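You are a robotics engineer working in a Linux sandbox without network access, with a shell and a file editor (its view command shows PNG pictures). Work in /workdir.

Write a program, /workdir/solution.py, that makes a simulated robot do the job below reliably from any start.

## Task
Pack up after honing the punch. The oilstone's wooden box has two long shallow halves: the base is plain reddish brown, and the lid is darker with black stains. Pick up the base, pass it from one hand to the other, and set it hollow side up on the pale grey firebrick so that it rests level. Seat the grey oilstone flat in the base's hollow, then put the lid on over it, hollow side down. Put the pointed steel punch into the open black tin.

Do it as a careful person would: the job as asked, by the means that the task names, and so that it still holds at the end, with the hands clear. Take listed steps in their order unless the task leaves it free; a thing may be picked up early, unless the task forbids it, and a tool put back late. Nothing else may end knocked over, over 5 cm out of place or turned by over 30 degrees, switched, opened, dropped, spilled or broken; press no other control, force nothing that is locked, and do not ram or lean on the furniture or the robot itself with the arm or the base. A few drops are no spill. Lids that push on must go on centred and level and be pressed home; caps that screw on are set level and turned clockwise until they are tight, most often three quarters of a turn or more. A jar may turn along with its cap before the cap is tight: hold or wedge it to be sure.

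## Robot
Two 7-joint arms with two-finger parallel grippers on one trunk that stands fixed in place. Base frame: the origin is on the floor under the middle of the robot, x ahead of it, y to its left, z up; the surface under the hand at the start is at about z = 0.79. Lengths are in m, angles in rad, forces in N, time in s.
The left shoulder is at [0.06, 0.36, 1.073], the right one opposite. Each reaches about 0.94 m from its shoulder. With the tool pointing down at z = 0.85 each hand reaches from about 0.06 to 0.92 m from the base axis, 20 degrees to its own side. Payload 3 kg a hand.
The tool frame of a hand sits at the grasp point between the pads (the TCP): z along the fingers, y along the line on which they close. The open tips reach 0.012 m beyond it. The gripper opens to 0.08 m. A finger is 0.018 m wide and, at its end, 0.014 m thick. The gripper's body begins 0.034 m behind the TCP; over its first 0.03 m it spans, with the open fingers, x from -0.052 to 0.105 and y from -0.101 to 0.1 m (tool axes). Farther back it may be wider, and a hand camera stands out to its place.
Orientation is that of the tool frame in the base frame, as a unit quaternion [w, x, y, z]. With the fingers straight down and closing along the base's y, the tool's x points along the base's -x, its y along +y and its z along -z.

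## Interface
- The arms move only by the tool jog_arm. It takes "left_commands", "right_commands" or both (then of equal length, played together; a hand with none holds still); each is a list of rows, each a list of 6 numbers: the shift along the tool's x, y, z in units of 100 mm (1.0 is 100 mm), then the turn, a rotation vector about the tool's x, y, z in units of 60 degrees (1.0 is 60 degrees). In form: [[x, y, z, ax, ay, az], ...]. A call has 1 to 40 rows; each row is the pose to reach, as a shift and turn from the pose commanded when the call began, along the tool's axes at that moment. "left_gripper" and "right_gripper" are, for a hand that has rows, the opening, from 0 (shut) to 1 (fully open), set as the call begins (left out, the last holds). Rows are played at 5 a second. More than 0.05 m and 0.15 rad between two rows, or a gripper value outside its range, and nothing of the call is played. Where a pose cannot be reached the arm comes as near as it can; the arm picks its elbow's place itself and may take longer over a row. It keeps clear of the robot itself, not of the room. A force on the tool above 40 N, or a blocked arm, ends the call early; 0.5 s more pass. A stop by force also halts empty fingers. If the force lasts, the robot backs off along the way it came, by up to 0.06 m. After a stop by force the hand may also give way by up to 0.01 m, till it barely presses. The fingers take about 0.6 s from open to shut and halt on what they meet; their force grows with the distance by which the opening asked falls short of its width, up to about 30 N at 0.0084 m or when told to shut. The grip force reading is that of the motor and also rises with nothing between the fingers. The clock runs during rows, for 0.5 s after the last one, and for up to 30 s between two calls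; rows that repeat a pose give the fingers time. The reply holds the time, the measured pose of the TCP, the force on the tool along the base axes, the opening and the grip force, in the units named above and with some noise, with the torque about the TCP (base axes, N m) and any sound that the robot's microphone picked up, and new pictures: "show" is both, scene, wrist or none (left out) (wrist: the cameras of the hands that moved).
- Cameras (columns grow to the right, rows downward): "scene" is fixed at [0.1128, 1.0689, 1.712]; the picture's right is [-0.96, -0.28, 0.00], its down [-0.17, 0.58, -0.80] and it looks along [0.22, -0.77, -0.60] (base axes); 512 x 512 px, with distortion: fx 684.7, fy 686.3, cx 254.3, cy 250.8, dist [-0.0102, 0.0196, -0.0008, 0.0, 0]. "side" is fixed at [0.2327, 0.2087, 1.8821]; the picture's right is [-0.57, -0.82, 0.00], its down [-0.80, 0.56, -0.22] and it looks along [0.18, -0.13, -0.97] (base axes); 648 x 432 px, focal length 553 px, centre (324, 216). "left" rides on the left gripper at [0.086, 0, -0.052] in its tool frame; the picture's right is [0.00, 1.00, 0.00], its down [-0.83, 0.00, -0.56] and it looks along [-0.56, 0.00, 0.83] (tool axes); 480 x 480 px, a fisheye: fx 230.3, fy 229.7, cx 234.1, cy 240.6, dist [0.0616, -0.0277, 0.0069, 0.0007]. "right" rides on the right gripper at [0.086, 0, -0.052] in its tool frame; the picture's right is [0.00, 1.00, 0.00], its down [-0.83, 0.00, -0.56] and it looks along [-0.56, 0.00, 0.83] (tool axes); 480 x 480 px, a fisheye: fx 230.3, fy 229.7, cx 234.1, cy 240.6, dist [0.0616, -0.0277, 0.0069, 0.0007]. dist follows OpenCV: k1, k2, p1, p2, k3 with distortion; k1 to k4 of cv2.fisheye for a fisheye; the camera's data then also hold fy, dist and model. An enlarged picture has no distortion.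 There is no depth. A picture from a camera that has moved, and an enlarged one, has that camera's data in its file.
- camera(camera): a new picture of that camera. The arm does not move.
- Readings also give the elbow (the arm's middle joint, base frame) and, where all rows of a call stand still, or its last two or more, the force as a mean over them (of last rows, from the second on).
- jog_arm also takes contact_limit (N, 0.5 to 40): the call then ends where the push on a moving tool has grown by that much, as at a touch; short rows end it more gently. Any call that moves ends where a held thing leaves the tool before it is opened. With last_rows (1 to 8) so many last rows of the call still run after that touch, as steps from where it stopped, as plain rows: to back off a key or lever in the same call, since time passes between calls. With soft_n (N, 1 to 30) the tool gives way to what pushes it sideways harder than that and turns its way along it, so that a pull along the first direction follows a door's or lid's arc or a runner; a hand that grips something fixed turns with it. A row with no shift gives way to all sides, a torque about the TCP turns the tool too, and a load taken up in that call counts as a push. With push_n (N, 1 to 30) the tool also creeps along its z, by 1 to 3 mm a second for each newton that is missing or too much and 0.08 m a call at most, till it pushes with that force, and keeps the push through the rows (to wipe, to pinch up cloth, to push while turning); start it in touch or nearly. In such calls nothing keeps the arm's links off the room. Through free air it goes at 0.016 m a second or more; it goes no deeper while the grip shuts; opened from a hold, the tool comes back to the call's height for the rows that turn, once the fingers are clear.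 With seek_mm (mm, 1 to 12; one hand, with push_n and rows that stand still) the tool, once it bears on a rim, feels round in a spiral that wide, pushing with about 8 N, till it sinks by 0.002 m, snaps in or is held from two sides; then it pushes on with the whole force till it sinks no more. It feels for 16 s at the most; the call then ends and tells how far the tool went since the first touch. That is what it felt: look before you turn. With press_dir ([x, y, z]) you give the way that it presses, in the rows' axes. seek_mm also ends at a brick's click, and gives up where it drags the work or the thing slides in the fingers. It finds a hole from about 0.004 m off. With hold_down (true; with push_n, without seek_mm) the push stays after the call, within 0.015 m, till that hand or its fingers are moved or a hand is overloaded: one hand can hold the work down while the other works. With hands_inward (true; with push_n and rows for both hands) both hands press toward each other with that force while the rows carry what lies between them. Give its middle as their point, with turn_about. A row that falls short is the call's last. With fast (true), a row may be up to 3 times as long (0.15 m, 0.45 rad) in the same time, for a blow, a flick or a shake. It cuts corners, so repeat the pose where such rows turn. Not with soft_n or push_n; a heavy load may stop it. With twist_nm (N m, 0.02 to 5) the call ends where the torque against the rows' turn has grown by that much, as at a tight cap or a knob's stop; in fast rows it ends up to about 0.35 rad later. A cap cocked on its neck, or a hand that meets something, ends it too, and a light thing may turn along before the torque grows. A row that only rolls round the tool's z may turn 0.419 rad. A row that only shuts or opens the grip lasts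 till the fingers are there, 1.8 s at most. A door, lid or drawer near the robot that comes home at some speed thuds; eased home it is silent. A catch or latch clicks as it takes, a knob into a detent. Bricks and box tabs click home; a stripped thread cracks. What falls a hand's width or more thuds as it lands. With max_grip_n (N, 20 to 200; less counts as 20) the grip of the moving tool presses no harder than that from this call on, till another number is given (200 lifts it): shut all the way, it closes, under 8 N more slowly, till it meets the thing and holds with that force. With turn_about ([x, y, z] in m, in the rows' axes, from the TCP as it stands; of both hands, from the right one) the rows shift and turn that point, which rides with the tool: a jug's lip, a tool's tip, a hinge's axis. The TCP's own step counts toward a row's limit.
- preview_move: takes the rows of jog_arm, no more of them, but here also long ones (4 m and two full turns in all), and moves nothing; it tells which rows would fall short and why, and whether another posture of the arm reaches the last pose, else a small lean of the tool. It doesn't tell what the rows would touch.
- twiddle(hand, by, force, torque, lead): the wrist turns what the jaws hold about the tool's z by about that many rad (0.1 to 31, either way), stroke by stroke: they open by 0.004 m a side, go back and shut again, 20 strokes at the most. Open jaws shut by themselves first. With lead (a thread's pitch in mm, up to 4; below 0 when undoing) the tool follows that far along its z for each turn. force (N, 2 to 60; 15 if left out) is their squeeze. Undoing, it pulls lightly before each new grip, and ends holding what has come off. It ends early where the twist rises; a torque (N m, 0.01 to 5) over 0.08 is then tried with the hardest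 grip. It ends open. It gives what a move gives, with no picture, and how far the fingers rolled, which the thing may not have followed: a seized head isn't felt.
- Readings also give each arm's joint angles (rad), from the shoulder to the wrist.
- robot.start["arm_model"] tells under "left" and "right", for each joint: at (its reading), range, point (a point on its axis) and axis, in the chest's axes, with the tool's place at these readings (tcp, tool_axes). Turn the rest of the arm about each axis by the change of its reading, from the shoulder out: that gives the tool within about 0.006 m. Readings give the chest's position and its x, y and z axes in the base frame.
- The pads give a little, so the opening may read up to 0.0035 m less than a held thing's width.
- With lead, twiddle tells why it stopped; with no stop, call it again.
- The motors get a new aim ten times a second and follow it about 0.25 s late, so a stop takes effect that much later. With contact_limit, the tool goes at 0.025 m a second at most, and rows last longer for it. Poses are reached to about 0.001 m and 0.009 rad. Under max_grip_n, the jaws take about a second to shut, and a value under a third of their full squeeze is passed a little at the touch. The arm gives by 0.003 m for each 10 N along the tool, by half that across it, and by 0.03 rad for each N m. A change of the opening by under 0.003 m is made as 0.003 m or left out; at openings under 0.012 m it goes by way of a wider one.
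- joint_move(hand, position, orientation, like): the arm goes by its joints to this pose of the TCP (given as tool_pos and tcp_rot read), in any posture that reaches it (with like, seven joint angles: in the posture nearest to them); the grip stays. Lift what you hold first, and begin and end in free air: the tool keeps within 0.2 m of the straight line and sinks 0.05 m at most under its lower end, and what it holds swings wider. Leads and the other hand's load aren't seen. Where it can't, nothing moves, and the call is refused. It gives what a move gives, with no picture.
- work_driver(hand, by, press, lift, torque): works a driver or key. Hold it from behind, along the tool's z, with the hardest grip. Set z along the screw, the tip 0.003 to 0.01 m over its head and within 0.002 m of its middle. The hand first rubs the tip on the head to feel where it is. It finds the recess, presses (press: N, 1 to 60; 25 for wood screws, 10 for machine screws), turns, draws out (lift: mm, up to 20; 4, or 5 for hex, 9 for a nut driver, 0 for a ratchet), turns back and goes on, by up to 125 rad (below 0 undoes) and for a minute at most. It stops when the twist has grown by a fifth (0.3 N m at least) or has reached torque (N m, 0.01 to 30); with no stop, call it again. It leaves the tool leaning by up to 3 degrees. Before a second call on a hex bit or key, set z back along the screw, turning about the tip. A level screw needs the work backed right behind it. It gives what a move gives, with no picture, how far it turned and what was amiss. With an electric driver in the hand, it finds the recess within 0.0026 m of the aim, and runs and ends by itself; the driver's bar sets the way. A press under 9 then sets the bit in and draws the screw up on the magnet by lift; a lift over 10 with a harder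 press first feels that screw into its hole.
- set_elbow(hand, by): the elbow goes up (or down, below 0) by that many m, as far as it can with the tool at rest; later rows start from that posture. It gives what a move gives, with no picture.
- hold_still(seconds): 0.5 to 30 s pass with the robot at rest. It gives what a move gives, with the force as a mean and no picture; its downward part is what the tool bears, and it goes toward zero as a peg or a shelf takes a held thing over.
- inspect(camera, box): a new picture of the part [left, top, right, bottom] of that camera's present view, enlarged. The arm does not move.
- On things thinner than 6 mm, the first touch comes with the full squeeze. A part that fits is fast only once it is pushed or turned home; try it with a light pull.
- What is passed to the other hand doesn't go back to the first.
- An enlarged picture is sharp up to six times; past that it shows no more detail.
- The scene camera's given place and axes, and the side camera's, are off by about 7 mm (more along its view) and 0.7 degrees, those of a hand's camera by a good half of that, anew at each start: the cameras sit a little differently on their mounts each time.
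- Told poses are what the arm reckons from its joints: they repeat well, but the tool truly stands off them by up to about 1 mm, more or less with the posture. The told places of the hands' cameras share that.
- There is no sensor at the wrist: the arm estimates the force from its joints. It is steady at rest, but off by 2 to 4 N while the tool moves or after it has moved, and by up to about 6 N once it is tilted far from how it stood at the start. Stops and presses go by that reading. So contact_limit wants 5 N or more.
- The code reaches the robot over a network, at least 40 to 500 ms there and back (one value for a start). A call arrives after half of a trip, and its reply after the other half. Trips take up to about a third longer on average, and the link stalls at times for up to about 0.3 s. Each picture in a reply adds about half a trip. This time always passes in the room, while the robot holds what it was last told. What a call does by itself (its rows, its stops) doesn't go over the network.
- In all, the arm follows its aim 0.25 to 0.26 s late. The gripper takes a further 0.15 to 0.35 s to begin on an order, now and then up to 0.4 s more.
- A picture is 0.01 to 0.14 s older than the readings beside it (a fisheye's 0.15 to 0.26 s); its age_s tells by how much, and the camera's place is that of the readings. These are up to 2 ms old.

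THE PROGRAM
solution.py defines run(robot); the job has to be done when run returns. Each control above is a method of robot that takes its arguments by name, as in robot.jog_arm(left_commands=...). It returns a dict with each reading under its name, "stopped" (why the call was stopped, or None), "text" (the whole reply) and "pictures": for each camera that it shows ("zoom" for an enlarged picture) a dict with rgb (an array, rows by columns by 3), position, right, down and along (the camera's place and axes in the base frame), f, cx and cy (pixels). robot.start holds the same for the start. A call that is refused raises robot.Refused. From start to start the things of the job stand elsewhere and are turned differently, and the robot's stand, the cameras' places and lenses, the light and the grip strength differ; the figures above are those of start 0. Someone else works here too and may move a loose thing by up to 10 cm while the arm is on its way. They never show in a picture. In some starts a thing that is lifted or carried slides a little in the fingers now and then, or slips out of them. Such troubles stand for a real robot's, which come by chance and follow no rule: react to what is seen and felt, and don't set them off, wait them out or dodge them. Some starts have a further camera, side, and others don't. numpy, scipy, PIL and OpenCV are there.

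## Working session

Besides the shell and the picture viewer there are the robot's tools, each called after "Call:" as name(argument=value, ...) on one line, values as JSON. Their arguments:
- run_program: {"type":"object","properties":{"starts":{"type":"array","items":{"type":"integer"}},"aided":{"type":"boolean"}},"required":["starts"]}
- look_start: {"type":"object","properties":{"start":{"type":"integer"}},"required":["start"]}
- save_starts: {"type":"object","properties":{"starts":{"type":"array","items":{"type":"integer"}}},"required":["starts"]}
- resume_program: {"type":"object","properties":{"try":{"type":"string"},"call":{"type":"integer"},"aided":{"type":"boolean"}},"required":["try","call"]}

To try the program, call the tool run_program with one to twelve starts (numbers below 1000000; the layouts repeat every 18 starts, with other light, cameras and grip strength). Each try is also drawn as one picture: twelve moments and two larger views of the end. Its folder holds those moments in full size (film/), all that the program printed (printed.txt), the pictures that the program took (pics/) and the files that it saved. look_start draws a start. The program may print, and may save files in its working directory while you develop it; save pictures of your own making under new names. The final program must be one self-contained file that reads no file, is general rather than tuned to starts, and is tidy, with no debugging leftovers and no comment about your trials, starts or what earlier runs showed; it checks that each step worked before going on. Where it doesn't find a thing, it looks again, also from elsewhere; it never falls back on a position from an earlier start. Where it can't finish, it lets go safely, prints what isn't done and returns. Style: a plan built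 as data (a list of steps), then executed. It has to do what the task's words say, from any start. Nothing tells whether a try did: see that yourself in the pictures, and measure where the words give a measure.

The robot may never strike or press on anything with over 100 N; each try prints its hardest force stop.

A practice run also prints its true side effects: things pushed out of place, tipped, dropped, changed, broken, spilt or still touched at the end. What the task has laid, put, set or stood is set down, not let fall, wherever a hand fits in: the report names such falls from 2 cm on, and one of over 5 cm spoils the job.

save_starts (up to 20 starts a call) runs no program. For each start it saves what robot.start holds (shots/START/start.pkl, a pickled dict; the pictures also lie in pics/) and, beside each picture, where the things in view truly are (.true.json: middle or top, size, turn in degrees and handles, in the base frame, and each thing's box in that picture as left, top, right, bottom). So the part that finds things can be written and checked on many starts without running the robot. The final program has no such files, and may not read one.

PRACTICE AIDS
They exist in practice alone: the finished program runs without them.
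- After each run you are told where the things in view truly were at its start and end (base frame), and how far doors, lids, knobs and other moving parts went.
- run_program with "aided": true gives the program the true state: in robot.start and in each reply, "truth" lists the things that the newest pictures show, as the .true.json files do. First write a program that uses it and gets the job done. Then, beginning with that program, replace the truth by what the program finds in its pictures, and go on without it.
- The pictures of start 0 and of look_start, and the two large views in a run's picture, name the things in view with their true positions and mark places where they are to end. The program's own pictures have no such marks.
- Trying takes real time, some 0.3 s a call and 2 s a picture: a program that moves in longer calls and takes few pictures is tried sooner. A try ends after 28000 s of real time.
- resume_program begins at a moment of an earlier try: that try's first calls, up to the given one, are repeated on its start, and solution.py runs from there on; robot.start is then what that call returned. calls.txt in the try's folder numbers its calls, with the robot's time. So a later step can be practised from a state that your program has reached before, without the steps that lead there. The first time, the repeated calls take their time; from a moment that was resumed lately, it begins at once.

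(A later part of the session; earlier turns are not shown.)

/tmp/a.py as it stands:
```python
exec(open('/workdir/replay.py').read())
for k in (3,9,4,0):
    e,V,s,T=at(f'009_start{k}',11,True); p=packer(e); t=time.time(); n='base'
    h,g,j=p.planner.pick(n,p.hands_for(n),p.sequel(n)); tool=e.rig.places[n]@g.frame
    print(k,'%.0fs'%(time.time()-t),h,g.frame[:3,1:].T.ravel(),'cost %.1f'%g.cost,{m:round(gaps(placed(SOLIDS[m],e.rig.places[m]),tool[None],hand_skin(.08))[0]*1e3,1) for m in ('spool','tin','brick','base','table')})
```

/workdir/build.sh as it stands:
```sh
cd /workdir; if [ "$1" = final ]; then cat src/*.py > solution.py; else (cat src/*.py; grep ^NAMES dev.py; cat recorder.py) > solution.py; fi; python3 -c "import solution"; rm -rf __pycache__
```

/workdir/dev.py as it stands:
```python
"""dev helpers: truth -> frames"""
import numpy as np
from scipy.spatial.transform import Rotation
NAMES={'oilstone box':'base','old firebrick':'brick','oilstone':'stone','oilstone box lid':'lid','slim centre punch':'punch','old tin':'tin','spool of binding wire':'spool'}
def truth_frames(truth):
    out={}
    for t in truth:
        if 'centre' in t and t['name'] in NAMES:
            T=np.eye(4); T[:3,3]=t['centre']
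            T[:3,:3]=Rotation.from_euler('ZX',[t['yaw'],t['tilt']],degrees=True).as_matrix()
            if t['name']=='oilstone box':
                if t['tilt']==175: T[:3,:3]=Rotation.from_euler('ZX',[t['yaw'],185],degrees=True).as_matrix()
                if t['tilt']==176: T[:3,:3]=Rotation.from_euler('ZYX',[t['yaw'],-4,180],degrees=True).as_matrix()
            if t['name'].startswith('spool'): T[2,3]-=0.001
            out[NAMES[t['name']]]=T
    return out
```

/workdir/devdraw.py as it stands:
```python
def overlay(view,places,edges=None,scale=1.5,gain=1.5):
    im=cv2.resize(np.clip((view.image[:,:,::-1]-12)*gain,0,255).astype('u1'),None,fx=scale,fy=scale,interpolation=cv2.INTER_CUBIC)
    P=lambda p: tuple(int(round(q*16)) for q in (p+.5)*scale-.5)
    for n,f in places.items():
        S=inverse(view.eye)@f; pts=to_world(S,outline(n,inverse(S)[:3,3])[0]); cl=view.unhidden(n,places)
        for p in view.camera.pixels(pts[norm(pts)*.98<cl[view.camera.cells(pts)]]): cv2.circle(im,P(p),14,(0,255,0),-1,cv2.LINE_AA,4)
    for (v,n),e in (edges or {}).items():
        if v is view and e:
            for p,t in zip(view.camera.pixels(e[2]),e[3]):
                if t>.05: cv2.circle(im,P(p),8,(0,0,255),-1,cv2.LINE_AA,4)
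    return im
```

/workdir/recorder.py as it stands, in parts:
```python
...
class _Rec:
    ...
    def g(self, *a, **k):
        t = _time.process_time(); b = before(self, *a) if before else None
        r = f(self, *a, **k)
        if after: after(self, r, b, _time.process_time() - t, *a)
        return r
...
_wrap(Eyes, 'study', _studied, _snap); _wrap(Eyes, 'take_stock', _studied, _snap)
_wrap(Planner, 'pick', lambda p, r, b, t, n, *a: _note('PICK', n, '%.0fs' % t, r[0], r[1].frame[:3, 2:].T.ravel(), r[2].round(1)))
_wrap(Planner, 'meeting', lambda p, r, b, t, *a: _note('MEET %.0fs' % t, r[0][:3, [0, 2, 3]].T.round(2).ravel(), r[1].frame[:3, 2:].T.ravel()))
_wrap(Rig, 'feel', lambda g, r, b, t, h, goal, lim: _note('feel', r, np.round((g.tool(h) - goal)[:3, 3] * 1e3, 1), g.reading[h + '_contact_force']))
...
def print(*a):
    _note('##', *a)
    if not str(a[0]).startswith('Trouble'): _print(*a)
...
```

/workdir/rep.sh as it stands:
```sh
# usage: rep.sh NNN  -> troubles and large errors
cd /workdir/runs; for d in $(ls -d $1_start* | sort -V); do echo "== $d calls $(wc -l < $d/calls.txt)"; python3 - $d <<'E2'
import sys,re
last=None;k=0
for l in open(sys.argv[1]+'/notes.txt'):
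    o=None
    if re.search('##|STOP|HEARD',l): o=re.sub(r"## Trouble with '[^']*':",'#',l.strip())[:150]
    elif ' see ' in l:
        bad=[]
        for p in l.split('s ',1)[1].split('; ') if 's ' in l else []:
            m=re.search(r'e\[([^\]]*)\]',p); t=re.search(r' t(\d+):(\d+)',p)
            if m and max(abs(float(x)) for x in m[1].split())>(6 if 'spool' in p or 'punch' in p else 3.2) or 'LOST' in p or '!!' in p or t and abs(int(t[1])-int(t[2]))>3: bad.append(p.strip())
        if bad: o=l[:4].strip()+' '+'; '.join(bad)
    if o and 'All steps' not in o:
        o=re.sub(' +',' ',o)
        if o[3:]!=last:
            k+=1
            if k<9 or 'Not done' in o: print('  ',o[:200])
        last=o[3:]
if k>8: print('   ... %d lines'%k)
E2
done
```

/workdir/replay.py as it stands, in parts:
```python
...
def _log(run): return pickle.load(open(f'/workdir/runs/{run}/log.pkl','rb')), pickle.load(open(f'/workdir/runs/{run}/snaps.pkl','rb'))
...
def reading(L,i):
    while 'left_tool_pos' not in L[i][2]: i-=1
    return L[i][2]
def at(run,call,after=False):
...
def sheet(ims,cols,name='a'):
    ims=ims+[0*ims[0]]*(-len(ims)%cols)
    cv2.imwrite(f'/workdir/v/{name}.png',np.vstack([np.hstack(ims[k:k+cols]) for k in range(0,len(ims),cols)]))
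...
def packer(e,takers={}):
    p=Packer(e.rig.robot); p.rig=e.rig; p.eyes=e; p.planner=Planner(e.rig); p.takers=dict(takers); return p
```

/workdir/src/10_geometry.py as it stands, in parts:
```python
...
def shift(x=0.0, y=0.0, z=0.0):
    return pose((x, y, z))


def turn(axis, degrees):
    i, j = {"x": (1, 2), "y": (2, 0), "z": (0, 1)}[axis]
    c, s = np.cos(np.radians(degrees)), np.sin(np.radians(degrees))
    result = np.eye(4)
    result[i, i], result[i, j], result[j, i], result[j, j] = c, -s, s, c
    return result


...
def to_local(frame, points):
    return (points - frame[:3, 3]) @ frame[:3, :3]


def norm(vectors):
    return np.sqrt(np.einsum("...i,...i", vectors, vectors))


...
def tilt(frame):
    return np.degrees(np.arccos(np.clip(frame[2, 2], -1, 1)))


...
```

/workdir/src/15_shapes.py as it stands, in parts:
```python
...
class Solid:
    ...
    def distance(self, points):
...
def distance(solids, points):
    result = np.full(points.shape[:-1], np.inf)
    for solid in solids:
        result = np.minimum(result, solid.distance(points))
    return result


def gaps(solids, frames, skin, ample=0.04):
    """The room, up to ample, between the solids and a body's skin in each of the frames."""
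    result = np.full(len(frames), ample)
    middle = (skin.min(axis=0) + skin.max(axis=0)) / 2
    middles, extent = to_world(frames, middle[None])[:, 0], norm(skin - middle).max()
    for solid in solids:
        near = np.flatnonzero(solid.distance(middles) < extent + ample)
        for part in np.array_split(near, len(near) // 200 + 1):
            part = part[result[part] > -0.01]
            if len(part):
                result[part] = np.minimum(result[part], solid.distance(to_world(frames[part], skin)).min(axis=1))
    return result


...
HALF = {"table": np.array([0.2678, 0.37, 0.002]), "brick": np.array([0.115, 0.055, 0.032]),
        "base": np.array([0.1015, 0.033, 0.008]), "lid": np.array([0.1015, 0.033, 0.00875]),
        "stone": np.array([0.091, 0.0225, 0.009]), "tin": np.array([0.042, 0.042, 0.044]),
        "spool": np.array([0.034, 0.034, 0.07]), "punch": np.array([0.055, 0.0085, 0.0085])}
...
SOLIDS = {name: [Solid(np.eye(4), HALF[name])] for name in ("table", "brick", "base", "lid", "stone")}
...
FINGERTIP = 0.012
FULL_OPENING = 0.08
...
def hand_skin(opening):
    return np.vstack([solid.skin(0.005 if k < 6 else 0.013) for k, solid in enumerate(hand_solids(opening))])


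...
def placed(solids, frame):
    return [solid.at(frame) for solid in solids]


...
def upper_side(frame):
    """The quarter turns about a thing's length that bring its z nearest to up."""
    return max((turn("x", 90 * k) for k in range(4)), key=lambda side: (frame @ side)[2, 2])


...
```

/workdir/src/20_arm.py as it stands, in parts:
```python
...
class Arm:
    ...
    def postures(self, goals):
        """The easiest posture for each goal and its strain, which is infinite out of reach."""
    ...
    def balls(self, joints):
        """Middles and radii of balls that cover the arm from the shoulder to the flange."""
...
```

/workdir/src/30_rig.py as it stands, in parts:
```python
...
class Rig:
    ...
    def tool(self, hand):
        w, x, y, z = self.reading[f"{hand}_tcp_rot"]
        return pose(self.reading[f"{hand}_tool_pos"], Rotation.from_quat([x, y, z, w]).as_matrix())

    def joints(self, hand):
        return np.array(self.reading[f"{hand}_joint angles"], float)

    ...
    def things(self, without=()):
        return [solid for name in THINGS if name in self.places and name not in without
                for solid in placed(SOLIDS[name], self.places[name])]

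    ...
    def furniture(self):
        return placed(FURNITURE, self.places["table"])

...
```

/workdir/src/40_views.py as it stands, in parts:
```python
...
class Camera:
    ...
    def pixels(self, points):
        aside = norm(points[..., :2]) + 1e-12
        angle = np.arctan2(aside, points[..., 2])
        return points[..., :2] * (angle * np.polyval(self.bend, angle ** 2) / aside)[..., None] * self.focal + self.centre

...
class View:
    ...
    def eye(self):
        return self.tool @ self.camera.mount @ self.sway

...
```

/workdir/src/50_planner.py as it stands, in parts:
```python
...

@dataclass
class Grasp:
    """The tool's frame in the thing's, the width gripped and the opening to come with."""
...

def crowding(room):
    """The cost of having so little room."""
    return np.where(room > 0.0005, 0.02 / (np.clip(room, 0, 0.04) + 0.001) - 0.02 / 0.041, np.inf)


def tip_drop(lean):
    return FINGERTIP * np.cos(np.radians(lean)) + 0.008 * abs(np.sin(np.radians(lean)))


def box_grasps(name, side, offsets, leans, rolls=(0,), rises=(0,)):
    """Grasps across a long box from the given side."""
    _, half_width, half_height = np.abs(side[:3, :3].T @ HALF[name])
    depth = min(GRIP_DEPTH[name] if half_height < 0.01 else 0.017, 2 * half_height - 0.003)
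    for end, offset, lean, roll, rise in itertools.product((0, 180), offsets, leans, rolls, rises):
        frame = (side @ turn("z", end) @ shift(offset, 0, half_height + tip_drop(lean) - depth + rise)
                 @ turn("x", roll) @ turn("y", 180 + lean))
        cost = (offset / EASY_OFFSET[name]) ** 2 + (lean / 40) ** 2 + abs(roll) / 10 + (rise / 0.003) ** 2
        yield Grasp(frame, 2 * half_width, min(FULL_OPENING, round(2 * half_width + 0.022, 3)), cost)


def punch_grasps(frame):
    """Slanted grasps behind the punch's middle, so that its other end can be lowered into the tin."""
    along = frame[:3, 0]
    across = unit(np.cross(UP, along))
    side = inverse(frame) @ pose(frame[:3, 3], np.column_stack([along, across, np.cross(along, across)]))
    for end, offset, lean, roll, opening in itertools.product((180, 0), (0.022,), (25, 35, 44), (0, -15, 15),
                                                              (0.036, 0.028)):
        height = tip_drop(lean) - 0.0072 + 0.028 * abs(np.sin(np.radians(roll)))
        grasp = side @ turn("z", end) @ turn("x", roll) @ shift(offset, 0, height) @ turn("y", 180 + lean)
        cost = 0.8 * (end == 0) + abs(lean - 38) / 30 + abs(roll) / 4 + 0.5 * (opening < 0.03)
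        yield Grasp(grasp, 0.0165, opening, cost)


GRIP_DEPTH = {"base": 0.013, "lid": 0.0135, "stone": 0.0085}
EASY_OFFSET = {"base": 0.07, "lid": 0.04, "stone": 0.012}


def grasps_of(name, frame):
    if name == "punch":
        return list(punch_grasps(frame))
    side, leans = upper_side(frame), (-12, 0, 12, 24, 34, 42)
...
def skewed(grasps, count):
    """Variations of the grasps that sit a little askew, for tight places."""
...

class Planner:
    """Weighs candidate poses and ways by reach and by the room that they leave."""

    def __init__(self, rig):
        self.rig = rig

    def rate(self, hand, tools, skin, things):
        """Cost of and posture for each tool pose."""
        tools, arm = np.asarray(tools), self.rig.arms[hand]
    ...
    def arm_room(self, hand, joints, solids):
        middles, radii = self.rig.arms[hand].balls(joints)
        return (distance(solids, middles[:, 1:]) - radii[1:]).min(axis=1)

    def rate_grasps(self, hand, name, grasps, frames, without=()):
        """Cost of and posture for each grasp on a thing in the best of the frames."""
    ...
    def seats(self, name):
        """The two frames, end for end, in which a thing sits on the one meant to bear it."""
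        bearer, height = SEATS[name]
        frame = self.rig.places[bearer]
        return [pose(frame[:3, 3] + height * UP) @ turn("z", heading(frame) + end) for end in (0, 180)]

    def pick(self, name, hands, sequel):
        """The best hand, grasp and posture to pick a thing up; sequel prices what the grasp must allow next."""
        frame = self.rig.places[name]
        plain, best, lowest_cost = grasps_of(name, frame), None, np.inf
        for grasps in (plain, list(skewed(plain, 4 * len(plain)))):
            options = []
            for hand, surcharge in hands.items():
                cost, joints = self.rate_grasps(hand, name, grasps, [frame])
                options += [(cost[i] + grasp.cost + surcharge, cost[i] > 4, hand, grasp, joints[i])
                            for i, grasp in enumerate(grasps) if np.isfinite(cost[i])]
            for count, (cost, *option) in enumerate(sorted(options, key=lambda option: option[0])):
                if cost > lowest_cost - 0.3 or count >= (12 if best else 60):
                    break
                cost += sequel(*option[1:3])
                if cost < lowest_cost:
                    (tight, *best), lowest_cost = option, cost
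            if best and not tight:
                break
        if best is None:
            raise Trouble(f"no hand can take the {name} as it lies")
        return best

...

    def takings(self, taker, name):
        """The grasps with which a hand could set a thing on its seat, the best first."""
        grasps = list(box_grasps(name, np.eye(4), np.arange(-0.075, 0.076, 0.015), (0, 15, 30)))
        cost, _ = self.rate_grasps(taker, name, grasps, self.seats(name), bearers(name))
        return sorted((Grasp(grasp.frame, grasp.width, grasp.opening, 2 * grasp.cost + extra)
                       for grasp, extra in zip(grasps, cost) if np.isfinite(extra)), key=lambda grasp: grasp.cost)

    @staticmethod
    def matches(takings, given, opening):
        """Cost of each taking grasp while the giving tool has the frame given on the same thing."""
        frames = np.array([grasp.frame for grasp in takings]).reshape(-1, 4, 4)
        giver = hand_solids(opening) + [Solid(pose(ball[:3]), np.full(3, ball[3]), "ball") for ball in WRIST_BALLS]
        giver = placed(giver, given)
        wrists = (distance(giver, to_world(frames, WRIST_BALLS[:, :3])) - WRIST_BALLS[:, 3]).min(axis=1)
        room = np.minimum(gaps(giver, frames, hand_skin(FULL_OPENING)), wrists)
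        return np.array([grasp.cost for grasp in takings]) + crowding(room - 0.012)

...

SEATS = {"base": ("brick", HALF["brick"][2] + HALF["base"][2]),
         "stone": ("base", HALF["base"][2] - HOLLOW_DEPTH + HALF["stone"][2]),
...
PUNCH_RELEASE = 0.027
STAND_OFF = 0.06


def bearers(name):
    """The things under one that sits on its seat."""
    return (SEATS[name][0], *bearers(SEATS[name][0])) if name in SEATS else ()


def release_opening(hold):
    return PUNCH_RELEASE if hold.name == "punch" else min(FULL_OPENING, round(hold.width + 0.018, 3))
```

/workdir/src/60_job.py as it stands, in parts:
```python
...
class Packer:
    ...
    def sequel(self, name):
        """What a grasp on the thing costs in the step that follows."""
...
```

```bash
cd /workdir; cat > /tmp/b.py <<'EOF'
exec(open('/workdir/replay.py').read())
e,V,s,T=at(f'009_start3',11,True); p=packer(e); n='base'; P=e.rig.places
G=grasps_of(n,P[n]); G+=list(skewed(G,8000)); tools=np.array([P[n]@g.frame for g in G])
R={m:gaps(placed(SOLIDS[m],P[m]),tools,hand_skin(.08)) for m in ('spool','tin','brick','table')}
r=np.min(list(R.values()),axis=0); print(len(G),(r>.0005).sum())
for i in np.argsort(-np.minimum(np.min([R[m] for m in ('spool','tin','brick')],axis=0),np.where(R['table']>.0005,1,-1)))[:12]:
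    j,st=e.rig.arms['left'].postures(tools[i:i+1])
    print(G[i].frame[:3,1:].T.ravel(),'%.1f'%G[i].cost,[round(R[m][i]*1e3,1).item() for m in R],st,p.planner.arm_room('left',j,e.rig.things(('base',))+e.rig.furniture()),p.sequel(n)('left',G[i]))
EOF
python3 /tmp/b.py
```

```text
8177 11
[-0.133  0.991  0.007  0.052  0.     0.999  0.061  0.002 -0.009] 3.2 [1.7, 1.4, 40.0, 2.9] [0.077] [0.008] 0.2942007981566135
[ 0.145 -0.989  0.029 -0.198  0.     0.98   0.033 -0.    -0.008] 2.5 [1.4, 4.5, 37.1, 3.1] [0.] [-0.011] 0.715585150227289
[-0.044 -0.999  0.003  0.073  0.     0.997  0.09  -0.002 -0.01 ] 3.4 [17.5, 1.1, 40.0, 5.0] [0.066] [-0.015] 0.20424022029432537
[-0.127  0.992  0.014  0.107  0.     0.994  0.069 -0.001 -0.008] 3.2 [1.3, 1.0, 40.0, 1.8] [0.151] [0.006] 0.20424022029432537
[-0.024 -0.999 -0.027 -0.751  0.     0.661  0.099  0.    -0.011] 4.3 [40.0, 1.0, 40.0, 2.0] [0.001] [0.043] 0.20424022029432537
[ 0.027 -1.     0.003 -0.1    0.     0.995  0.095 -0.002 -0.01 ] 3.4 [24.8, 0.9, 40.0, 4.8] [0.] [0.009] 0.20424022029432537
[-0.098 -0.995 -0.002 -0.018  0.     1.     0.079 -0.001 -0.009] 3.2 [14.8, 0.8, 40.0, 3.8] [0.004] [-0.011] 0.20424022029432537
[ 0.057 -0.998  0.002 -0.036  0.     0.999  0.1   -0.001 -0.007] 3.0 [25.0, 0.7, 40.0, 1.9] [0.001] [0.005] 0.20424022029432537
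[-0.111 -0.994 -0.023 -0.206  0.     0.978  0.07  -0.001 -0.01 ] 3.5 [19.6, 0.6, 40.0, 2.7] [0.] [0.003] 0.20424022029432537
[ 0.127  0.992 -0.01   0.078  0.     0.997  0.079 -0.    -0.01 ] 3.6 [1.5, 0.6, 40.0, 5.1] [0.085] [0.003] 0.20424022029432537
[ 0.06  -0.998  0.008 -0.131  0.     0.991  0.096 -0.001 -0.007] 3.2 [24.5, 0.5, 40.0, 1.4] [0.] [0.013] 0.20424022029432537
[ 0.078 -0.997 -0.     0.     0.     1.     0.103 -0.002 -0.007] 3.4 [21.8, 0.4, 40.0, 2.1] [0.004] [0.003] 0.20424022029432537
```

```bash
cd /workdir; python3 - <<'EOF'
p='/workdir/src/50_planner.py'; s=open(p).read()
a=s.index('@dataclass\nclass Grasp'); b=s.index('class Planner:')
tail=s[s.index('SEATS = {'):]
s=s[:a]+'''# What bears each part of the box in the end, and how far their middles are then apart.
'''+tail.replace('STAND_OFF = 0.06\n','''STAND_OFF = 0.06
GRIP_DEPTH = {"base": 0.013, "lid": 0.0135, "stone": 0.0085}
EASY_OFFSET = {"base": 0.07, "lid": 0.04, "stone": 0.012}
# A grasp's style is its offset along the thing, lean, roll, rise, yaw and offset across the thing.
STYLE_LIMITS = {"base": ((-0.095, -30, -12, -0.001, -9, -0.003), (0.103, 60, 12, 0.006, 9, 0.003)),
                "stone": ((-0.035, -30, -12, 0, -12, -0.005), (0.035, 45, 12, 0.003, 12, 0.005)),
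                "punch": ((0.014, 10, -25, 0, -20, -0.004), (0.036, 50, 25, 0.002, 20, 0.004))}
STYLE_LIMITS["lid"] = STYLE_LIMITS["base"]
''')+'''def crowding(room):
    """The cost of having so little room."""
    return np.where(room > 0.0005, 0.02 / (np.clip(room, 0, 0.04) + 0.001) - 0.02 / 0.041, np.inf)


class Grasp:
    """A grip across a thing from one side: the tool's frame in the thing's, the width gripped and a cost."""

    def __init__(self, name, side, spare, style):
        self.name, self.side, self.spare, self.style = name, side, spare, np.clip(style, *STYLE_LIMITS[name])
        offset, lean, roll, rise, yaw, across = self.style
        rise_to_tcp = rise + FINGERTIP * np.cos(np.radians(lean)) + 0.008 * abs(np.sin(np.radians(lean)))
        if name == "punch":
            self.width = 0.0165
            seat = turn("x", roll) @ shift(0, across, rise_to_tcp - 0.0072 + 0.028 * abs(np.sin(np.radians(roll))))
            self.cost = 0.8 * (side[0, 0] > 0) + abs(lean - 38) / 30 + abs(roll) / 4 + abs(offset - 0.022) / 0.01
        else:
            _, self.width, height = 2 * np.abs(side[:3, :3].T @ HALF[name])
            depth = GRIP_DEPTH[name] if height < 0.02 else 0.017
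            seat = shift(0, across, height / 2 - depth + rise_to_tcp) @ turn("x", roll)
            self.cost = (offset / EASY_OFFSET[name]) ** 2 + (lean / 40) ** 2 + abs(roll) / 10
        self.frame = side @ shift(offset) @ turn("z", yaw) @ seat @ turn("y", 180 + lean)
        self.opening = min(FULL_OPENING, round(self.width + spare, 3))
        self.cost += (rise / 0.003) ** 2 + abs(yaw) / 5 + abs(across) / 0.004 + 0.5 * (spare < 0.015)

    def varied(self, change):
        return Grasp(self.name, self.side, self.spare, self.style + change)


def grasp_grid(name, side, offsets, leans, rolls=(0,), rises=(0,), spares=(0.021,)):
    return [Grasp(name, side @ turn("z", end), spare, (*style, 0, 0))
            for end, spare, *style in itertools.product((0, 180), spares, offsets, leans, rolls, rises)]


def grasps_of(name, frame):
    """Grasps from above; those of the punch slant, so that its other end can be lowered into the tin."""
    if name == "punch":
        side = turn("x", np.degrees(np.arctan2(-frame[2, 1], frame[2, 2])))
        return grasp_grid(name, side, (0.022,), (25, 35, 44), (0, -15, 15), spares=(0.02, 0.012))
    side, leans = upper_side(frame), (-12, 0, 12, 24, 34, 42)
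    if name == "stone":
        return grasp_grid(name, side, (0, -0.01, 0.01, -0.02, 0.02), leans, (0, -6, 6), spares=(0.022, 0.012))
    offsets = np.r_[np.arange(-0.09, 0.091, 0.015), 0.096, 0.103]
    if tilt(frame @ side) > 7:
        return grasp_grid(name, side, offsets, leans, (0, -6, 6), (0, 0.003, 0.0055))
    return grasp_grid(name, side, offsets, leans, (0,), (0, 0.002))


def eased(grasps, frame, top, solids):
    """The most promising of the grasps on a thing in a tight place, each varied until it leaves more room."""
    def burden(some):
        tools, skin = np.array([frame @ grasp.frame for grasp in some]), hand_skin(some[0].opening)
        room, height = gaps(solids, tools, skin), gaps([top], tools, skin)
        shortfall = np.maximum(0.001 - room, 0) + np.maximum(0.001 - height, 0)
        return [grasp.cost for grasp in some] + crowding(np.maximum(room, 0.001)) + 1000 * shortfall

    random = np.random.default_rng(0)
    for k in np.argsort(burden(grasps))[:60]:
        grasp = grasps[k]
        for scale in (1, 1, 0.7, 0.5, 0.3):
            changes = scale * random.normal(size=(10, 6)) * (0.006, 7, 3, 0.001, 5, 0.0015)
            kin = [grasp, *map(grasp.varied, changes)]
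            grasp = kin[burden(kin).argmin()]
        yield grasp


'''+s[b:s.index('SEATS = {')]
s=s.replace('''        plain, best, lowest_cost = grasps_of(name, frame), None, np.inf
        for grasps in (plain, list(skewed(plain, 4 * len(plain)))):
''','''        plain, best, lowest_cost = grasps_of(name, frame), None, np.inf
        top, *walls = self.rig.furniture()
        for grasps in map(list, (plain, eased(plain, frame, top, self.rig.things((name,)) + walls))):
''')
a=s.index('        grasps = list(box_grasps('); b=s.index('    @staticmethod\n    def matches')
s=s[:a]+'''        grasps = grasp_grid(name, np.eye(4), np.arange(-0.075, 0.076, 0.015), (0, 15, 30))
        for grasp, extra in zip(grasps, self.rate_grasps(taker, name, grasps, self.seats(name), bearers(name))[0]):
            grasp.cost = 2 * grasp.cost + extra
        return sorted((grasp for grasp in grasps if np.isfinite(grasp.cost)), key=lambda grasp: grasp.cost)

'''+s[b:]
open(p,'w').write(s)
p='/workdir/src/15_shapes.py'; s=open(p).read()
s=s.replace("part = part[result[part] > -0.01]","part = part[result[part] > -0.015]")
open(p,'w').write(s)
p='/workdir/recorder.py'; s=open(p).read()
s=s.replace("r[0], r[1].frame[:3, 2:].T.ravel(), r[2].round(1))","r[0], r[1].style.round(3))").replace("r[1].frame[:3, 2:].T.ravel()))","r[1].style[:2]))")
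open(p,'w').write(s)
EOF
sed -i 's/g.frame\[:3,1:\].T.ravel()/g.style/' /tmp/a.py; python3 /tmp/a.py; sh build.sh
```

```text
3 5s left [-0.095  1.59   4.022  0.001  0.216 -0.   ] cost 2.5 {'spool': np.float64(25.5), 'tin': np.float64(1.5), 'brick': np.float64(40.0), 'base': np.float64(6.5), 'table': np.float64(6.6)}
9 1s left [ 0.103 24.     0.     0.     0.     0.   ] cost 2.5 {'spool': np.float64(9.2), 'tin': np.float64(40.0), 'brick': np.float64(8.8), 'base': np.float64(7.0), 'table': np.float64(18.2)}
4 1s left [ -0.09  -12.     -6.      0.003   0.      0.   ] cost 3.3 {'spool': np.float64(22.3), 'tin': np.float64(11.1), 'brick': np.float64(40.0), 'base': np.float64(5.4), 'table': np.float64(3.3)}
0 1s left [ -0.09 -12.     0.     0.     0.     0.  ] cost 1.7 {'spool': np.float64(39.4), 'tin': np.float64(40.0), 'brick': np.float64(21.3), 'base': np.float64(7.0), 'table': np.float64(2.5)}
```

```bash
cd /workdir; sed -i 's/side, leans = upper_side(frame), (-12, 0, 12, 24, 34, 42)/side, leans = upper_side(frame), (-12, 0, 12, 24, 34, 44, 54)/' src/50_planner.py; python3 /tmp/a.py | sed 's/np.float64//g' | head -1; sh build.sh
```

```text
3 4s left [ 0.103 49.364 -1.957  0.001  8.965 -0.   ] cost 5.8 {'spool': (40.0), 'tin': (6.4), 'brick': (40.0), 'base': (4.1), 'table': (4.3)}
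```

Call:
run_program(starts=[3,4,7,8,10,11,12,14,15,16,17], aided=true)

```text
start 3: the program ran to its end; ended at 888 s after 391 calls; force stops 0; side effects: stone box on the floor; stone box was dropped, not set down; stone box lid was dropped, not set down; picture: runs/010_start3/film.png
truly, at the start (base frame, m): oilstone box middle [0.441, 0.18, 0.801], turned 1.0 degrees; old firebrick middle [0.356, -0.013, 0.822], turned 90.0 degrees; oilstone middle [0.789, -0.204, 0.799], turned -110.0 degrees; oilstone box top [0.441, 0.18, 0.802], turned 1.0 degrees; oilstone box lid middle [0.587, -0.229, 0.799], turned -98.0 degrees; slim centre punch middle [0.694, 0.157, 0.799], turned 171.0 degrees; old tin middle [0.538, 0.049, 0.834], turned -153.0 degrees; spool of binding wire middle [0.442, 0.24, 0.861], turned -90.0 degrees
truly, at the end (base frame, m): oilstone box middle [0.294, -0.065, 0.042], turned -19.0 degrees; old firebrick middle [0.356, -0.013, 0.822], turned 90.0 degrees; oilstone middle [0.343, -0.188, 0.836], turned -90.0 degrees; oilstone box top [0.294, -0.065, 0.041], turned -19.0 degrees; oilstone box lid middle [0.345, -0.058, 0.88], turned -83.0 degrees; slim centre punch middle [0.538, 0.049, 0.835], turned -23.0 degrees; old tin middle [0.536, 0.049, 0.834], turned -153.0 degrees; spool of binding wire middle [0.442, 0.24, 0.861], turned -90.0 degrees
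Not done: pick up the base; set the base hollow side up on the firebrick; pick up the oilstone; seat the oilstone in the base; pick up the lid; put the lid on over the oilstone; pick up the punch; put the punch into the tin.
real 2422 cpu 206

start 4: the program ran to its end; ended at 337 s after 155 calls; force stops 0; side effects: none; picture: runs/010_start4/film.png
truly, at the start (base frame, m): oilstone box middle [0.386, 0.174, 0.808], turned 7.0 degrees; old firebrick middle [0.375, -0.103, 0.822], turned 153.0 degrees; oilstone middle [0.719, -0.17, 0.799], turned 1.0 degrees; oilstone box top [0.386, 0.175, 0.809], turned 7.0 degrees; oilstone box lid middle [0.623, -0.331, 0.799], turned -157.0 degrees; slim centre punch middle [0.446, 0.155, 0.799], turned 169.0 degrees; old tin middle [0.648, 0.232, 0.834], turned 65.0 degrees; spool of binding wire middle [0.393, 0.24, 0.861], turned -90.0 degrees
truly, at the end (base frame, m): oilstone box middle [0.374, -0.104, 0.862], turned 153.0 degrees; old firebrick middle [0.375, -0.103, 0.822], turned 153.0 degrees; oilstone middle [0.374, -0.103, 0.87], turned -28.0 degrees; oilstone box top [0.374, -0.104, 0.86], turned 153.0 degrees; oilstone box lid middle [0.375, -0.104, 0.879], turned -27.0 degrees; slim centre punch middle [0.65, 0.233, 0.835], turned 40.0 degrees; old tin middle [0.649, 0.232, 0.834], turned 65.0 degrees; spool of binding wire middle [0.393, 0.24, 0.861], turned -90.0 degrees
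All steps are done.
real 965 cpu 82

start 7: the program ran to its end; ended at 552 s after 233 calls; force stops 0; side effects: none; picture: runs/010_start7/film.png
truly, at the start (base frame, m): oilstone box middle [0.341, 0.28, 0.801], turned 1.0 degrees; old firebrick middle [0.306, 0.111, 0.822], turned 96.0 degrees; oilstone middle [0.651, 0.109, 0.799], turned -90.0 degrees; oilstone box top [0.341, 0.28, 0.802], turned 1.0 degrees; oilstone box lid middle [0.415, -0.184, 0.799], turned 21.0 degrees; slim centre punch middle [0.446, 0.361, 0.799], turned 134.0 degrees; old tin middle [0.449, 0.099, 0.834], turned -17.0 degrees; spool of binding wire middle [0.343, 0.34, 0.861], turned -90.0 degrees
truly, at the end (base frame, m): oilstone box middle [0.305, 0.11, 0.862], turned 96.0 degrees; old firebrick middle [0.306, 0.111, 0.822], turned 96.0 degrees; oilstone middle [0.305, 0.11, 0.87], turned -84.0 degrees; oilstone box top [0.305, 0.11, 0.86], turned 96.0 degrees; oilstone box lid middle [0.306, 0.111, 0.879], turned -83.0 degrees; slim centre punch middle [0.447, 0.1, 0.835], turned -18.0 degrees; old tin middle [0.446, 0.101, 0.834], turned -17.0 degrees; spool of binding wire middle [0.343, 0.34, 0.861], turned -90.0 degrees
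Not done: pick up the punch; put the punch into the tin.
real 1379 cpu 135

start 8: the program ran to its end; ended at 337 s after 143 calls; force stops 0; side effects: none; picture: runs/010_start8/film.png
truly, at the start (base frame, m): oilstone box middle [0.541, 0.18, 0.801], turned 1.0 degrees; old firebrick middle [0.481, -0.05, 0.822], turned 89.0 degrees; oilstone middle [0.864, -0.206, 0.799], turned 155.0 degrees; oilstone box top [0.541, 0.18, 0.802], turned 1.0 degrees; oilstone box lid middle [0.57, -0.306, 0.799], turned 178.0 degrees; slim centre punch middle [0.746, 0.067, 0.799], turned -54.0 degrees; old tin middle [0.808, 0.206, 0.834], turned 79.0 degrees; spool of binding wire middle [0.542, 0.24, 0.861], turned -90.0 degrees
truly, at the end (base frame, m): oilstone box middle [0.482, -0.051, 0.862], turned -90.0 degrees; old firebrick middle [0.481, -0.05, 0.822], turned 89.0 degrees; oilstone middle [0.485, -0.049, 0.87], turned 90.0 degrees; oilstone box top [0.482, -0.051, 0.86], turned -90.0 degrees; oilstone box lid middle [0.487, -0.048, 0.879], turned -90.0 degrees; slim centre punch middle [0.809, 0.203, 0.835], turned 105.0 degrees; old tin middle [0.81, 0.201, 0.834], turned 79.0 degrees; spool of binding wire middle [0.542, 0.24, 0.861], turned -90.0 degrees
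All steps are done.
real 992 cpu 83

start 10: the program ran to its end; ended at 333 s after 146 calls; force stops 0; side effects: none; picture: runs/010_start10/film.png
truly, at the start (base frame, m): oilstone box middle [0.391, 0.13, 0.801], turned 1.0 degrees; old firebrick middle [0.362, -0.255, 0.822], turned 54.0 degrees; oilstone middle [0.525, -0.064, 0.799], turned -10.0 degrees; oilstone box top [0.391, 0.13, 0.802], turned 1.0 degrees; oilstone box lid middle [0.642, -0.36, 0.799], turned 53.0 degrees; slim centre punch middle [0.704, 0.22, 0.799], turned -53.0 degrees; old tin middle [0.717, 0.087, 0.834], turned 42.0 degrees; spool of binding wire middle [0.393, 0.19, 0.861], turned -90.0 degrees
truly, at the end (base frame, m): oilstone box middle [0.361, -0.256, 0.862], turned -126.0 degrees; old firebrick middle [0.362, -0.255, 0.822], turned 54.0 degrees; oilstone middle [0.362, -0.255, 0.87], turned 54.0 degrees; oilstone box top [0.361, -0.256, 0.86], turned -126.0 degrees; oilstone box lid middle [0.362, -0.255, 0.879], turned 54.0 degrees; slim centre punch middle [0.721, 0.08, 0.835], turned 118.0 degrees; old tin middle [0.722, 0.078, 0.834], turned 40.0 degrees; spool of binding wire middle [0.393, 0.19, 0.861], turned -90.0 degrees
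All steps are done.
real 967 cpu 70

start 11: the program ran to its end; ended at 710 s after 325 calls; force stops 0; side effects: none; picture: runs/010_start11/film.png
truly, at the start (base frame, m): oilstone box middle [0.441, 0.28, 0.801], turned 1.0 degrees; old firebrick middle [0.395, 0.084, 0.822], turned -3.0 degrees; oilstone middle [0.635, -0.245, 0.799], turned 88.0 degrees; oilstone box top [0.441, 0.28, 0.802], turned 1.0 degrees; oilstone box lid middle [0.612, 0.005, 0.799], turned -54.0 degrees; slim centre punch middle [0.714, 0.333, 0.799], turned -123.0 degrees; old tin middle [0.769, 0.192, 0.834], turned -46.0 degrees; spool of binding wire middle [0.442, 0.34, 0.861], turned -90.0 degrees
truly, at the end (base frame, m): oilstone box middle [0.393, 0.084, 0.862], turned 177.0 degrees; old firebrick middle [0.395, 0.084, 0.822], turned -3.0 degrees; oilstone middle [0.393, 0.083, 0.87], turned -3.0 degrees; oilstone box top [0.393, 0.084, 0.86], turned 177.0 degrees; oilstone box lid middle [0.392, 0.081, 0.879], turned 177.0 degrees; slim centre punch middle [0.769, 0.192, 0.835], turned -137.0 degrees; old tin middle [0.77, 0.193, 0.834], turned -46.0 degrees; spool of binding wire middle [0.443, 0.34, 0.861], turned -90.0 degrees
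Not done: pick up the punch; put the punch into the tin.
real 1727 cpu 149

start 12: the program ran to its end; ended at 376 s after 176 calls; force stops 0; side effects: none; picture: runs/010_start12/film.png
truly, at the start (base frame, m): oilstone box middle [0.466, 0.15, 0.798], turned 56.0 degrees; old firebrick middle [0.472, -0.142, 0.822], turned -77.0 degrees; oilstone middle [0.691, -0.011, 0.799], turned 75.0 degrees; oilstone box top [0.466, 0.15, 0.8], turned 56.0 degrees; oilstone box lid middle [0.681, -0.274, 0.799], turned 108.0 degrees; slim centre punch middle [0.78, 0.194, 0.799], turned -150.0 degrees; old tin middle [0.547, 0.131, 0.834], turned 60.0 degrees; spool of binding wire middle [0.443, 0.24, 0.861], turned -90.0 degrees
truly, at the end (base frame, m): oilstone box middle [0.471, -0.142, 0.862], turned -77.0 degrees; old firebrick middle [0.472, -0.142, 0.822], turned -77.0 degrees; oilstone middle [0.472, -0.142, 0.87], turned 103.0 degrees; oilstone box top [0.471, -0.142, 0.86], turned -77.0 degrees; oilstone box lid middle [0.473, -0.142, 0.879], turned 103.0 degrees; slim centre punch middle [0.538, 0.137, 0.842], turned 162.0 degrees; old tin middle [0.547, 0.133, 0.834], turned 57.0 degrees; spool of binding wire middle [0.443, 0.24, 0.861], turned -90.0 degrees
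All steps are done.
real 1092 cpu 118

start 14: the program ran to its end; ended at 344 s after 144 calls; force stops 0; side effects: none; picture: runs/010_start14/film.png
truly, at the start (base frame, m): oilstone box middle [0.491, 0.33, 0.801], turned 1.0 degrees; old firebrick middle [0.484, 0.084, 0.822], turned -178.0 degrees; oilstone middle [0.781, -0.17, 0.799], turned -85.0 degrees; oilstone box top [0.491, 0.33, 0.802], turned 1.0 degrees; oilstone box lid middle [0.62, -0.142, 0.799], turned 145.0 degrees; slim centre punch middle [0.651, 0.231, 0.799], turned -31.0 degrees; old tin middle [0.807, 0.435, 0.834], turned -138.0 degrees; spool of binding wire middle [0.492, 0.39, 0.861], turned -90.0 degrees
truly, at the end (base frame, m): oilstone box middle [0.485, 0.086, 0.862], turned 2.0 degrees; old firebrick middle [0.484, 0.084, 0.822], turned -178.0 degrees; oilstone middle [0.485, 0.086, 0.87], turned -178.0 degrees; oilstone box top [0.485, 0.086, 0.86], turned 2.0 degrees; oilstone box lid middle [0.485, 0.086, 0.879], turned 2.0 degrees; slim centre punch middle [0.819, 0.435, 0.841], turned -21.0 degrees; old tin middle [0.811, 0.433, 0.834], turned -138.0 degrees; spool of binding wire middle [0.493, 0.39, 0.861], turned -90.0 degrees
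All steps are done.
real 970 cpu 75

start 15: the program ran to its end; ended at 332 s after 169 calls; force stops 0; side effects: none; picture: runs/010_start15/film.png
truly, at the start (base frame, m): oilstone box middle [0.536, 0.169, 0.801], turned 30.0 degrees; old firebrick middle [0.607, 0.027, 0.822], turned -131.0 degrees; oilstone middle [0.843, -0.145, 0.799], turned 127.0 degrees; oilstone box top [0.536, 0.169, 0.802], turned 30.0 degrees; oilstone box lid middle [0.501, -0.29, 0.799], turned -8.0 degrees; slim centre punch middle [0.868, 0.275, 0.799], turned 179.0 degrees; old tin middle [0.867, 0.016, 0.834], turned -172.0 degrees; spool of binding wire middle [0.543, 0.24, 0.861], turned -90.0 degrees
truly, at the end (base frame, m): oilstone box middle [0.605, 0.027, 0.862], turned -132.0 degrees; old firebrick middle [0.607, 0.027, 0.822], turned -131.0 degrees; oilstone middle [0.606, 0.027, 0.87], turned 49.0 degrees; oilstone box top [0.605, 0.027, 0.86], turned -132.0 degrees; oilstone box lid middle [0.607, 0.027, 0.879], turned 49.0 degrees; slim centre punch middle [0.877, 0.018, 0.842], turned 0.0 degrees; old tin middle [0.867, 0.017, 0.834], turned -173.0 degrees; spool of binding wire middle [0.543, 0.24, 0.861], turned -90.0 degrees
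All steps are done.
real 1027 cpu 88

start 16: the program ran to its end; ended at 306 s after 145 calls; force stops 0; side effects: none; picture: runs/010_start16/film.png
truly, at the start (base frame, m): oilstone box middle [0.491, 0.13, 0.801], turned 1.0 degrees; old firebrick middle [0.506, -0.071, 0.822], turned 130.0 degrees; oilstone middle [0.825, -0.321, 0.799], turned 44.0 degrees; oilstone box top [0.491, 0.13, 0.802], turned 1.0 degrees; oilstone box lid middle [0.508, -0.313, 0.799], turned -99.0 degrees; slim centre punch middle [0.729, 0.188, 0.799], turned 129.0 degrees; old tin middle [0.739, -0.023, 0.834], turned -88.0 degrees; spool of binding wire middle [0.493, 0.19, 0.861], turned -90.0 degrees
truly, at the end (base frame, m): oilstone box middle [0.505, -0.072, 0.862], turned -49.0 degrees; old firebrick middle [0.506, -0.071, 0.822], turned 130.0 degrees; oilstone middle [0.506, -0.072, 0.87], turned -49.0 degrees; oilstone box top [0.505, -0.072, 0.86], turned -49.0 degrees; oilstone box lid middle [0.505, -0.072, 0.879], turned 131.0 degrees; slim centre punch middle [0.738, -0.031, 0.841], turned 82.0 degrees; old tin middle [0.739, -0.023, 0.834], turned -88.0 degrees; spool of binding wire middle [0.493, 0.19, 0.861], turned -90.0 degrees
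All steps are done.
real 939 cpu 78

start 17: the program ran to its end; ended at 865 s after 340 calls; force stops 0; side effects: none; picture: runs/010_start17/film.png
truly, at the start (base frame, m): oilstone box middle [0.391, 0.13, 0.801], turned 1.0 degrees; old firebrick middle [0.336, -0.145, 0.822], turned 98.0 degrees; oilstone middle [0.677, -0.387, 0.799], turned -77.0 degrees; oilstone box top [0.391, 0.13, 0.802], turned 1.0 degrees; oilstone box lid middle [0.536, -0.238, 0.799], turned -1.0 degrees; slim centre punch middle [0.589, 0.085, 0.799], turned 115.0 degrees; old tin middle [0.539, -0.063, 0.834], turned 62.0 degrees; spool of binding wire middle [0.392, 0.19, 0.861], turned -90.0 degrees
truly, at the end (base frame, m): oilstone box middle [0.336, -0.145, 0.862], turned 98.0 degrees; old firebrick middle [0.336, -0.145, 0.822], turned 98.0 degrees; oilstone middle [0.335, -0.145, 0.87], turned 98.0 degrees; oilstone box top [0.336, -0.145, 0.86], turned 98.0 degrees; oilstone box lid middle [0.335, -0.146, 0.879], turned 98.0 degrees; slim centre punch middle [0.53, -0.066, 0.842], turned -160.0 degrees; old tin middle [0.539, -0.062, 0.834], turned 62.0 degrees; spool of binding wire middle [0.392, 0.19, 0.861], turned -90.0 degrees
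Not done: pick up the base; set the base hollow side up on the firebrick; pick up the oilstone; seat the oilstone in the base; pick up the punch; put the punch into the tin.
real 2039 cpu 207
```

```bash
cd /workdir; sh rep.sh 010 | grep -v "punch LOST f[0-9]*$" | cut -c1-140 | grep -v "Not done"
```

```text
== 010_start3 calls 391
   141 punch NEW e[-117. -31.2 -35.7] y113 f60
   141 # it does not look done.
   151 base d7.4/5.6 e[-3.4 1.1 -6.6] t5:0 f85; punch d0.6/0.0 e[-116.3 -31.2 -35.7] y113 f55
   154 base d0.0/0.0 e[-3.4 1.1 -6.6] t5:0 f85
   162 base* d85.6/45.1 e[ 0.8 -37.9 -29. ] t50:27 f36
   163 HEARD thud, thud
   166 base* d70.1/38.9 e[ 61.7 27.1 795.1] t39:11 f14
   167 # the right arm was stopped: stopped in row 7 (right hand): the force on the tool changed by as much as was asked; the commanded pose
   ... 32 lines
== 010_start4 calls 155
   22 base* d4.3/5.7 e[3.2 2.1 2.1] t167:162 f53
   26 base* d1.8/1.0 e[ 3.8 3. -0. ] t65:61 f58
   29 base* d0.9/0.4 e[4. 2.4 0.3] t65:61 f58
   34 base* d0.6/0.2 e[4. 1.6 0.3] t65:61 f58
== 010_start7 calls 233
   14 base d18.5/0.4 e[11.2 1.7 -0.7] t175:175 f98
   143 punch NEW e[-69.4 21.8 -35.7] y132 f51
   143 # it does not look done.
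   153 punch d19.1/12.3 e[-52.1 13.6 -35.7] y120 f62
   153 # no hand can take the punch as it lies.
   171 punch NEW e[-66.1 17.5 -35.7] y130 f54
   171 # no hand can take the punch as it lies.
   ... 20 lines
== 010_start8 calls 143
== 010_start10 calls 146
   127 punch* d12.1/21.5 e[ 6.4 -9.6 1.5] y-0 f82
   131 punch* d0.2/0.4 e[ -2.6 6.6 -10.2] y-1 f66
== 010_start11 calls 325
   94 STOP stopped in row 6 (right hand): the held thing left the tool; the commanded pose is now the
   94 # the lid slipped out of the fingers.
   157 punch NEW e[-251.3 -88. -32.5] y-114 f47
   157 # it does not look done.
   167 punch d24.2/34.3 e[-258. -111.3 -33.6] y-148 f39
   167 # no hand can take the punch as it lies.
   177 punch d0.4/0.2 e[-257.9 -111. -33.9] y-148 f39
   177 # no hand can take the punch as it lies.
   ... 24 lines
== 010_start12 calls 176
   115 STOP stopped in row 9 (left hand): the arm was blocked (forearm on something outside); the comm
   121 STOP stopped in row 10 (left hand): the arm was blocked (forearm on something outside); the com
   136 # the fingers do not get round the punch.
== 010_start14 calls 144
   126 punch* d8.7/13.4 e[-1.5 0.9 9. ] y-0 f78
   129 punch* d0.5/0.3 e[-7.5 2.8 1.2] y-2 f72
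== 010_start15 calls 169
   64 stone* d0.7/5.9 e[-0.3 1.1 0.6] t6:0 f92
   68 stone* d5.1/0.3 e[-2.3 -3. -2.1] t0:6 f75
   72 stone* d1.0/0.1 e[-2.6 -3. -2.1] t0:6 f73
   77 stone* d0.7/0.9 e[-3.3 -3.7 -1.1] t1:5 f89
   80 stone* d1.0/1.3 e[-3.7 -4.4 -1.2] t2:5 f77
   84 stone* d0.7/0.2 e[-4.4 -5. -1.4] t0:4 f75
   88 stone* d0.7/1.2 e[-3.7 -4.5 -1.5] t1:4 f95
   91 stone* d0.5/1.6 e[-4.2 -4.8 -1.3] t3:4 f80
   ... 10 lines
== 010_start16 calls 145
== 010_start17 calls 340
   136 punch NEW e[-128.4 -103.7 -42.7] y-103 f56
   136 # it does not look done.
   146 punch d0.6/0.0 e[-128. -104.2 -42.7] y-103 f60
   146 # no hand can take the punch as it lies.
   180 # the punch is nowhere to be seen.
   ... 32 lines
```

```bash
cd /workdir; grep -A7 "PICK punch" runs/010_start12/notes.txt | cut -c1-120 | head -9; cat > /tmp/b.py <<'EOF'
exec(open('/workdir/replay.py').read())
run='010_start12'; e,V,s,T=at(run,114); L=_log(run)[0]; rig=e.rig; P=Planner(rig); arm=rig.arms['left']
for i in (113,115,121):
    rig.reading=reading(L,i); j=rig.joints('left'); m,r=arm.balls(j[None]); S=rig.furniture()+rig.things()
    D=np.array([x.distance(m[0])-r for x in S]); k=np.unravel_index(D[:,1:].argmin(),D[:,1:].shape)
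    jp=arm.postures([rig.tool('left')])[0]
    print(i,j,jp[0],'room %.3f'%D[:,1:].min(),k,to_local(rig.places['table'],m[0,k[1]+1]),P.arm_room('left',jp,S))
print(to_local(rig.places['table'],m[0])[2:12].round(2).tolist())
ims=[]
for run,c in (('010_start3',141),('010_start12',170),('010_start17',136)):
    e,V,s,T=at(run,c,True)
    v=min(V,key=lambda v:norm((v.eye-e.rig.places['tin'])[:2,3])); x,y=v.camera.pixels(to_local(v.eye,e.rig.places['tin'][:3,3])).astype(int)
    im=overlay(v,{k:f for k,f in e.rig.places.items() if k=='punch'},scale=2); ims.append(cv2.getRectSubPix(im,(400,400),(2.*x,2.*y)))
sheet(ims,3)
EOF
python3 /tmp/b.py; ls runs/010_start12/film | head -20 | tr '\n' ' '
```

```text
108 PICK punch 8s left [ 0.022 44.     0.     0.     0.     0.   ]
111 see l 0.1s punch d0.9/0.7 e[ 1.9 -0.2  0.3] y-0 f88
114 see l 0.1s punch d0.3/0.3 e[ 1.6 -0.   0.3] y-0 f95
115 STOP stopped in row 9 (left hand): the arm was blocked (forearm on something outside); the comm
115 feel True [ 3.9 -0.3 11.9] [-0.9, 2.7, 2.0]
116 PICK punch 9s left [ 0.022 44.     0.     0.     0.     0.   ]
118 see l 0.1s punch d1.0/0.1 e[ 0.6 -0.4  0.3] y0 f95
120 see l 0.1s punch d0.3/0.1 e[ 0.5 -0.6  0.3] y0 f94
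121 STOP stopped in row 10 (left hand): the arm was blocked (forearm on something outside); the com
113 [ 0.733  0.838 -0.541  1.738 -0.929  0.271 -1.318] [ 0.349  0.759 -0.078  1.694 -1.342  0.496 -1.149] room 0.055 (np.int64(11), np.int64(9)) [0.076 0.158 0.178] [0.055]
115 [ 0.744  0.876 -0.56   1.717 -0.942  0.253 -1.267] [ 0.354  0.788 -0.086  1.67  -1.379  0.49  -1.094] room 0.046 (np.int64(11), np.int64(9)) [0.077 0.157 0.166] [0.046]
121 [ 0.738  0.873 -0.552  1.717 -0.953  0.265 -1.262] [ 0.356  0.787 -0.083  1.673 -1.375  0.501 -1.096] room 0.045 (np.int64(11), np.int64(9)) [0.077 0.157 0.165] [0.045]
[[-0.27, 0.24, 0.43], [-0.17, 0.2, 0.43], [-0.1, 0.21, 0.38], [-0.01, 0.23, 0.35], [0.05, 0.23, 0.31], [0.09, 0.24, 0.24], [0.04, 0.23, 0.2], [0.11, 0.18, 0.13], [0.08, 0.16, 0.17], [0.04, 0.14, 0.21]]
00_0s.png 01_53s.png 02_70s.png 03_86s.png 04_109s.png 05_130s.png 06_160s.png 07_193s.png 08_238s.png 09_264s.png 10_316s.png 11_376s.png 
```

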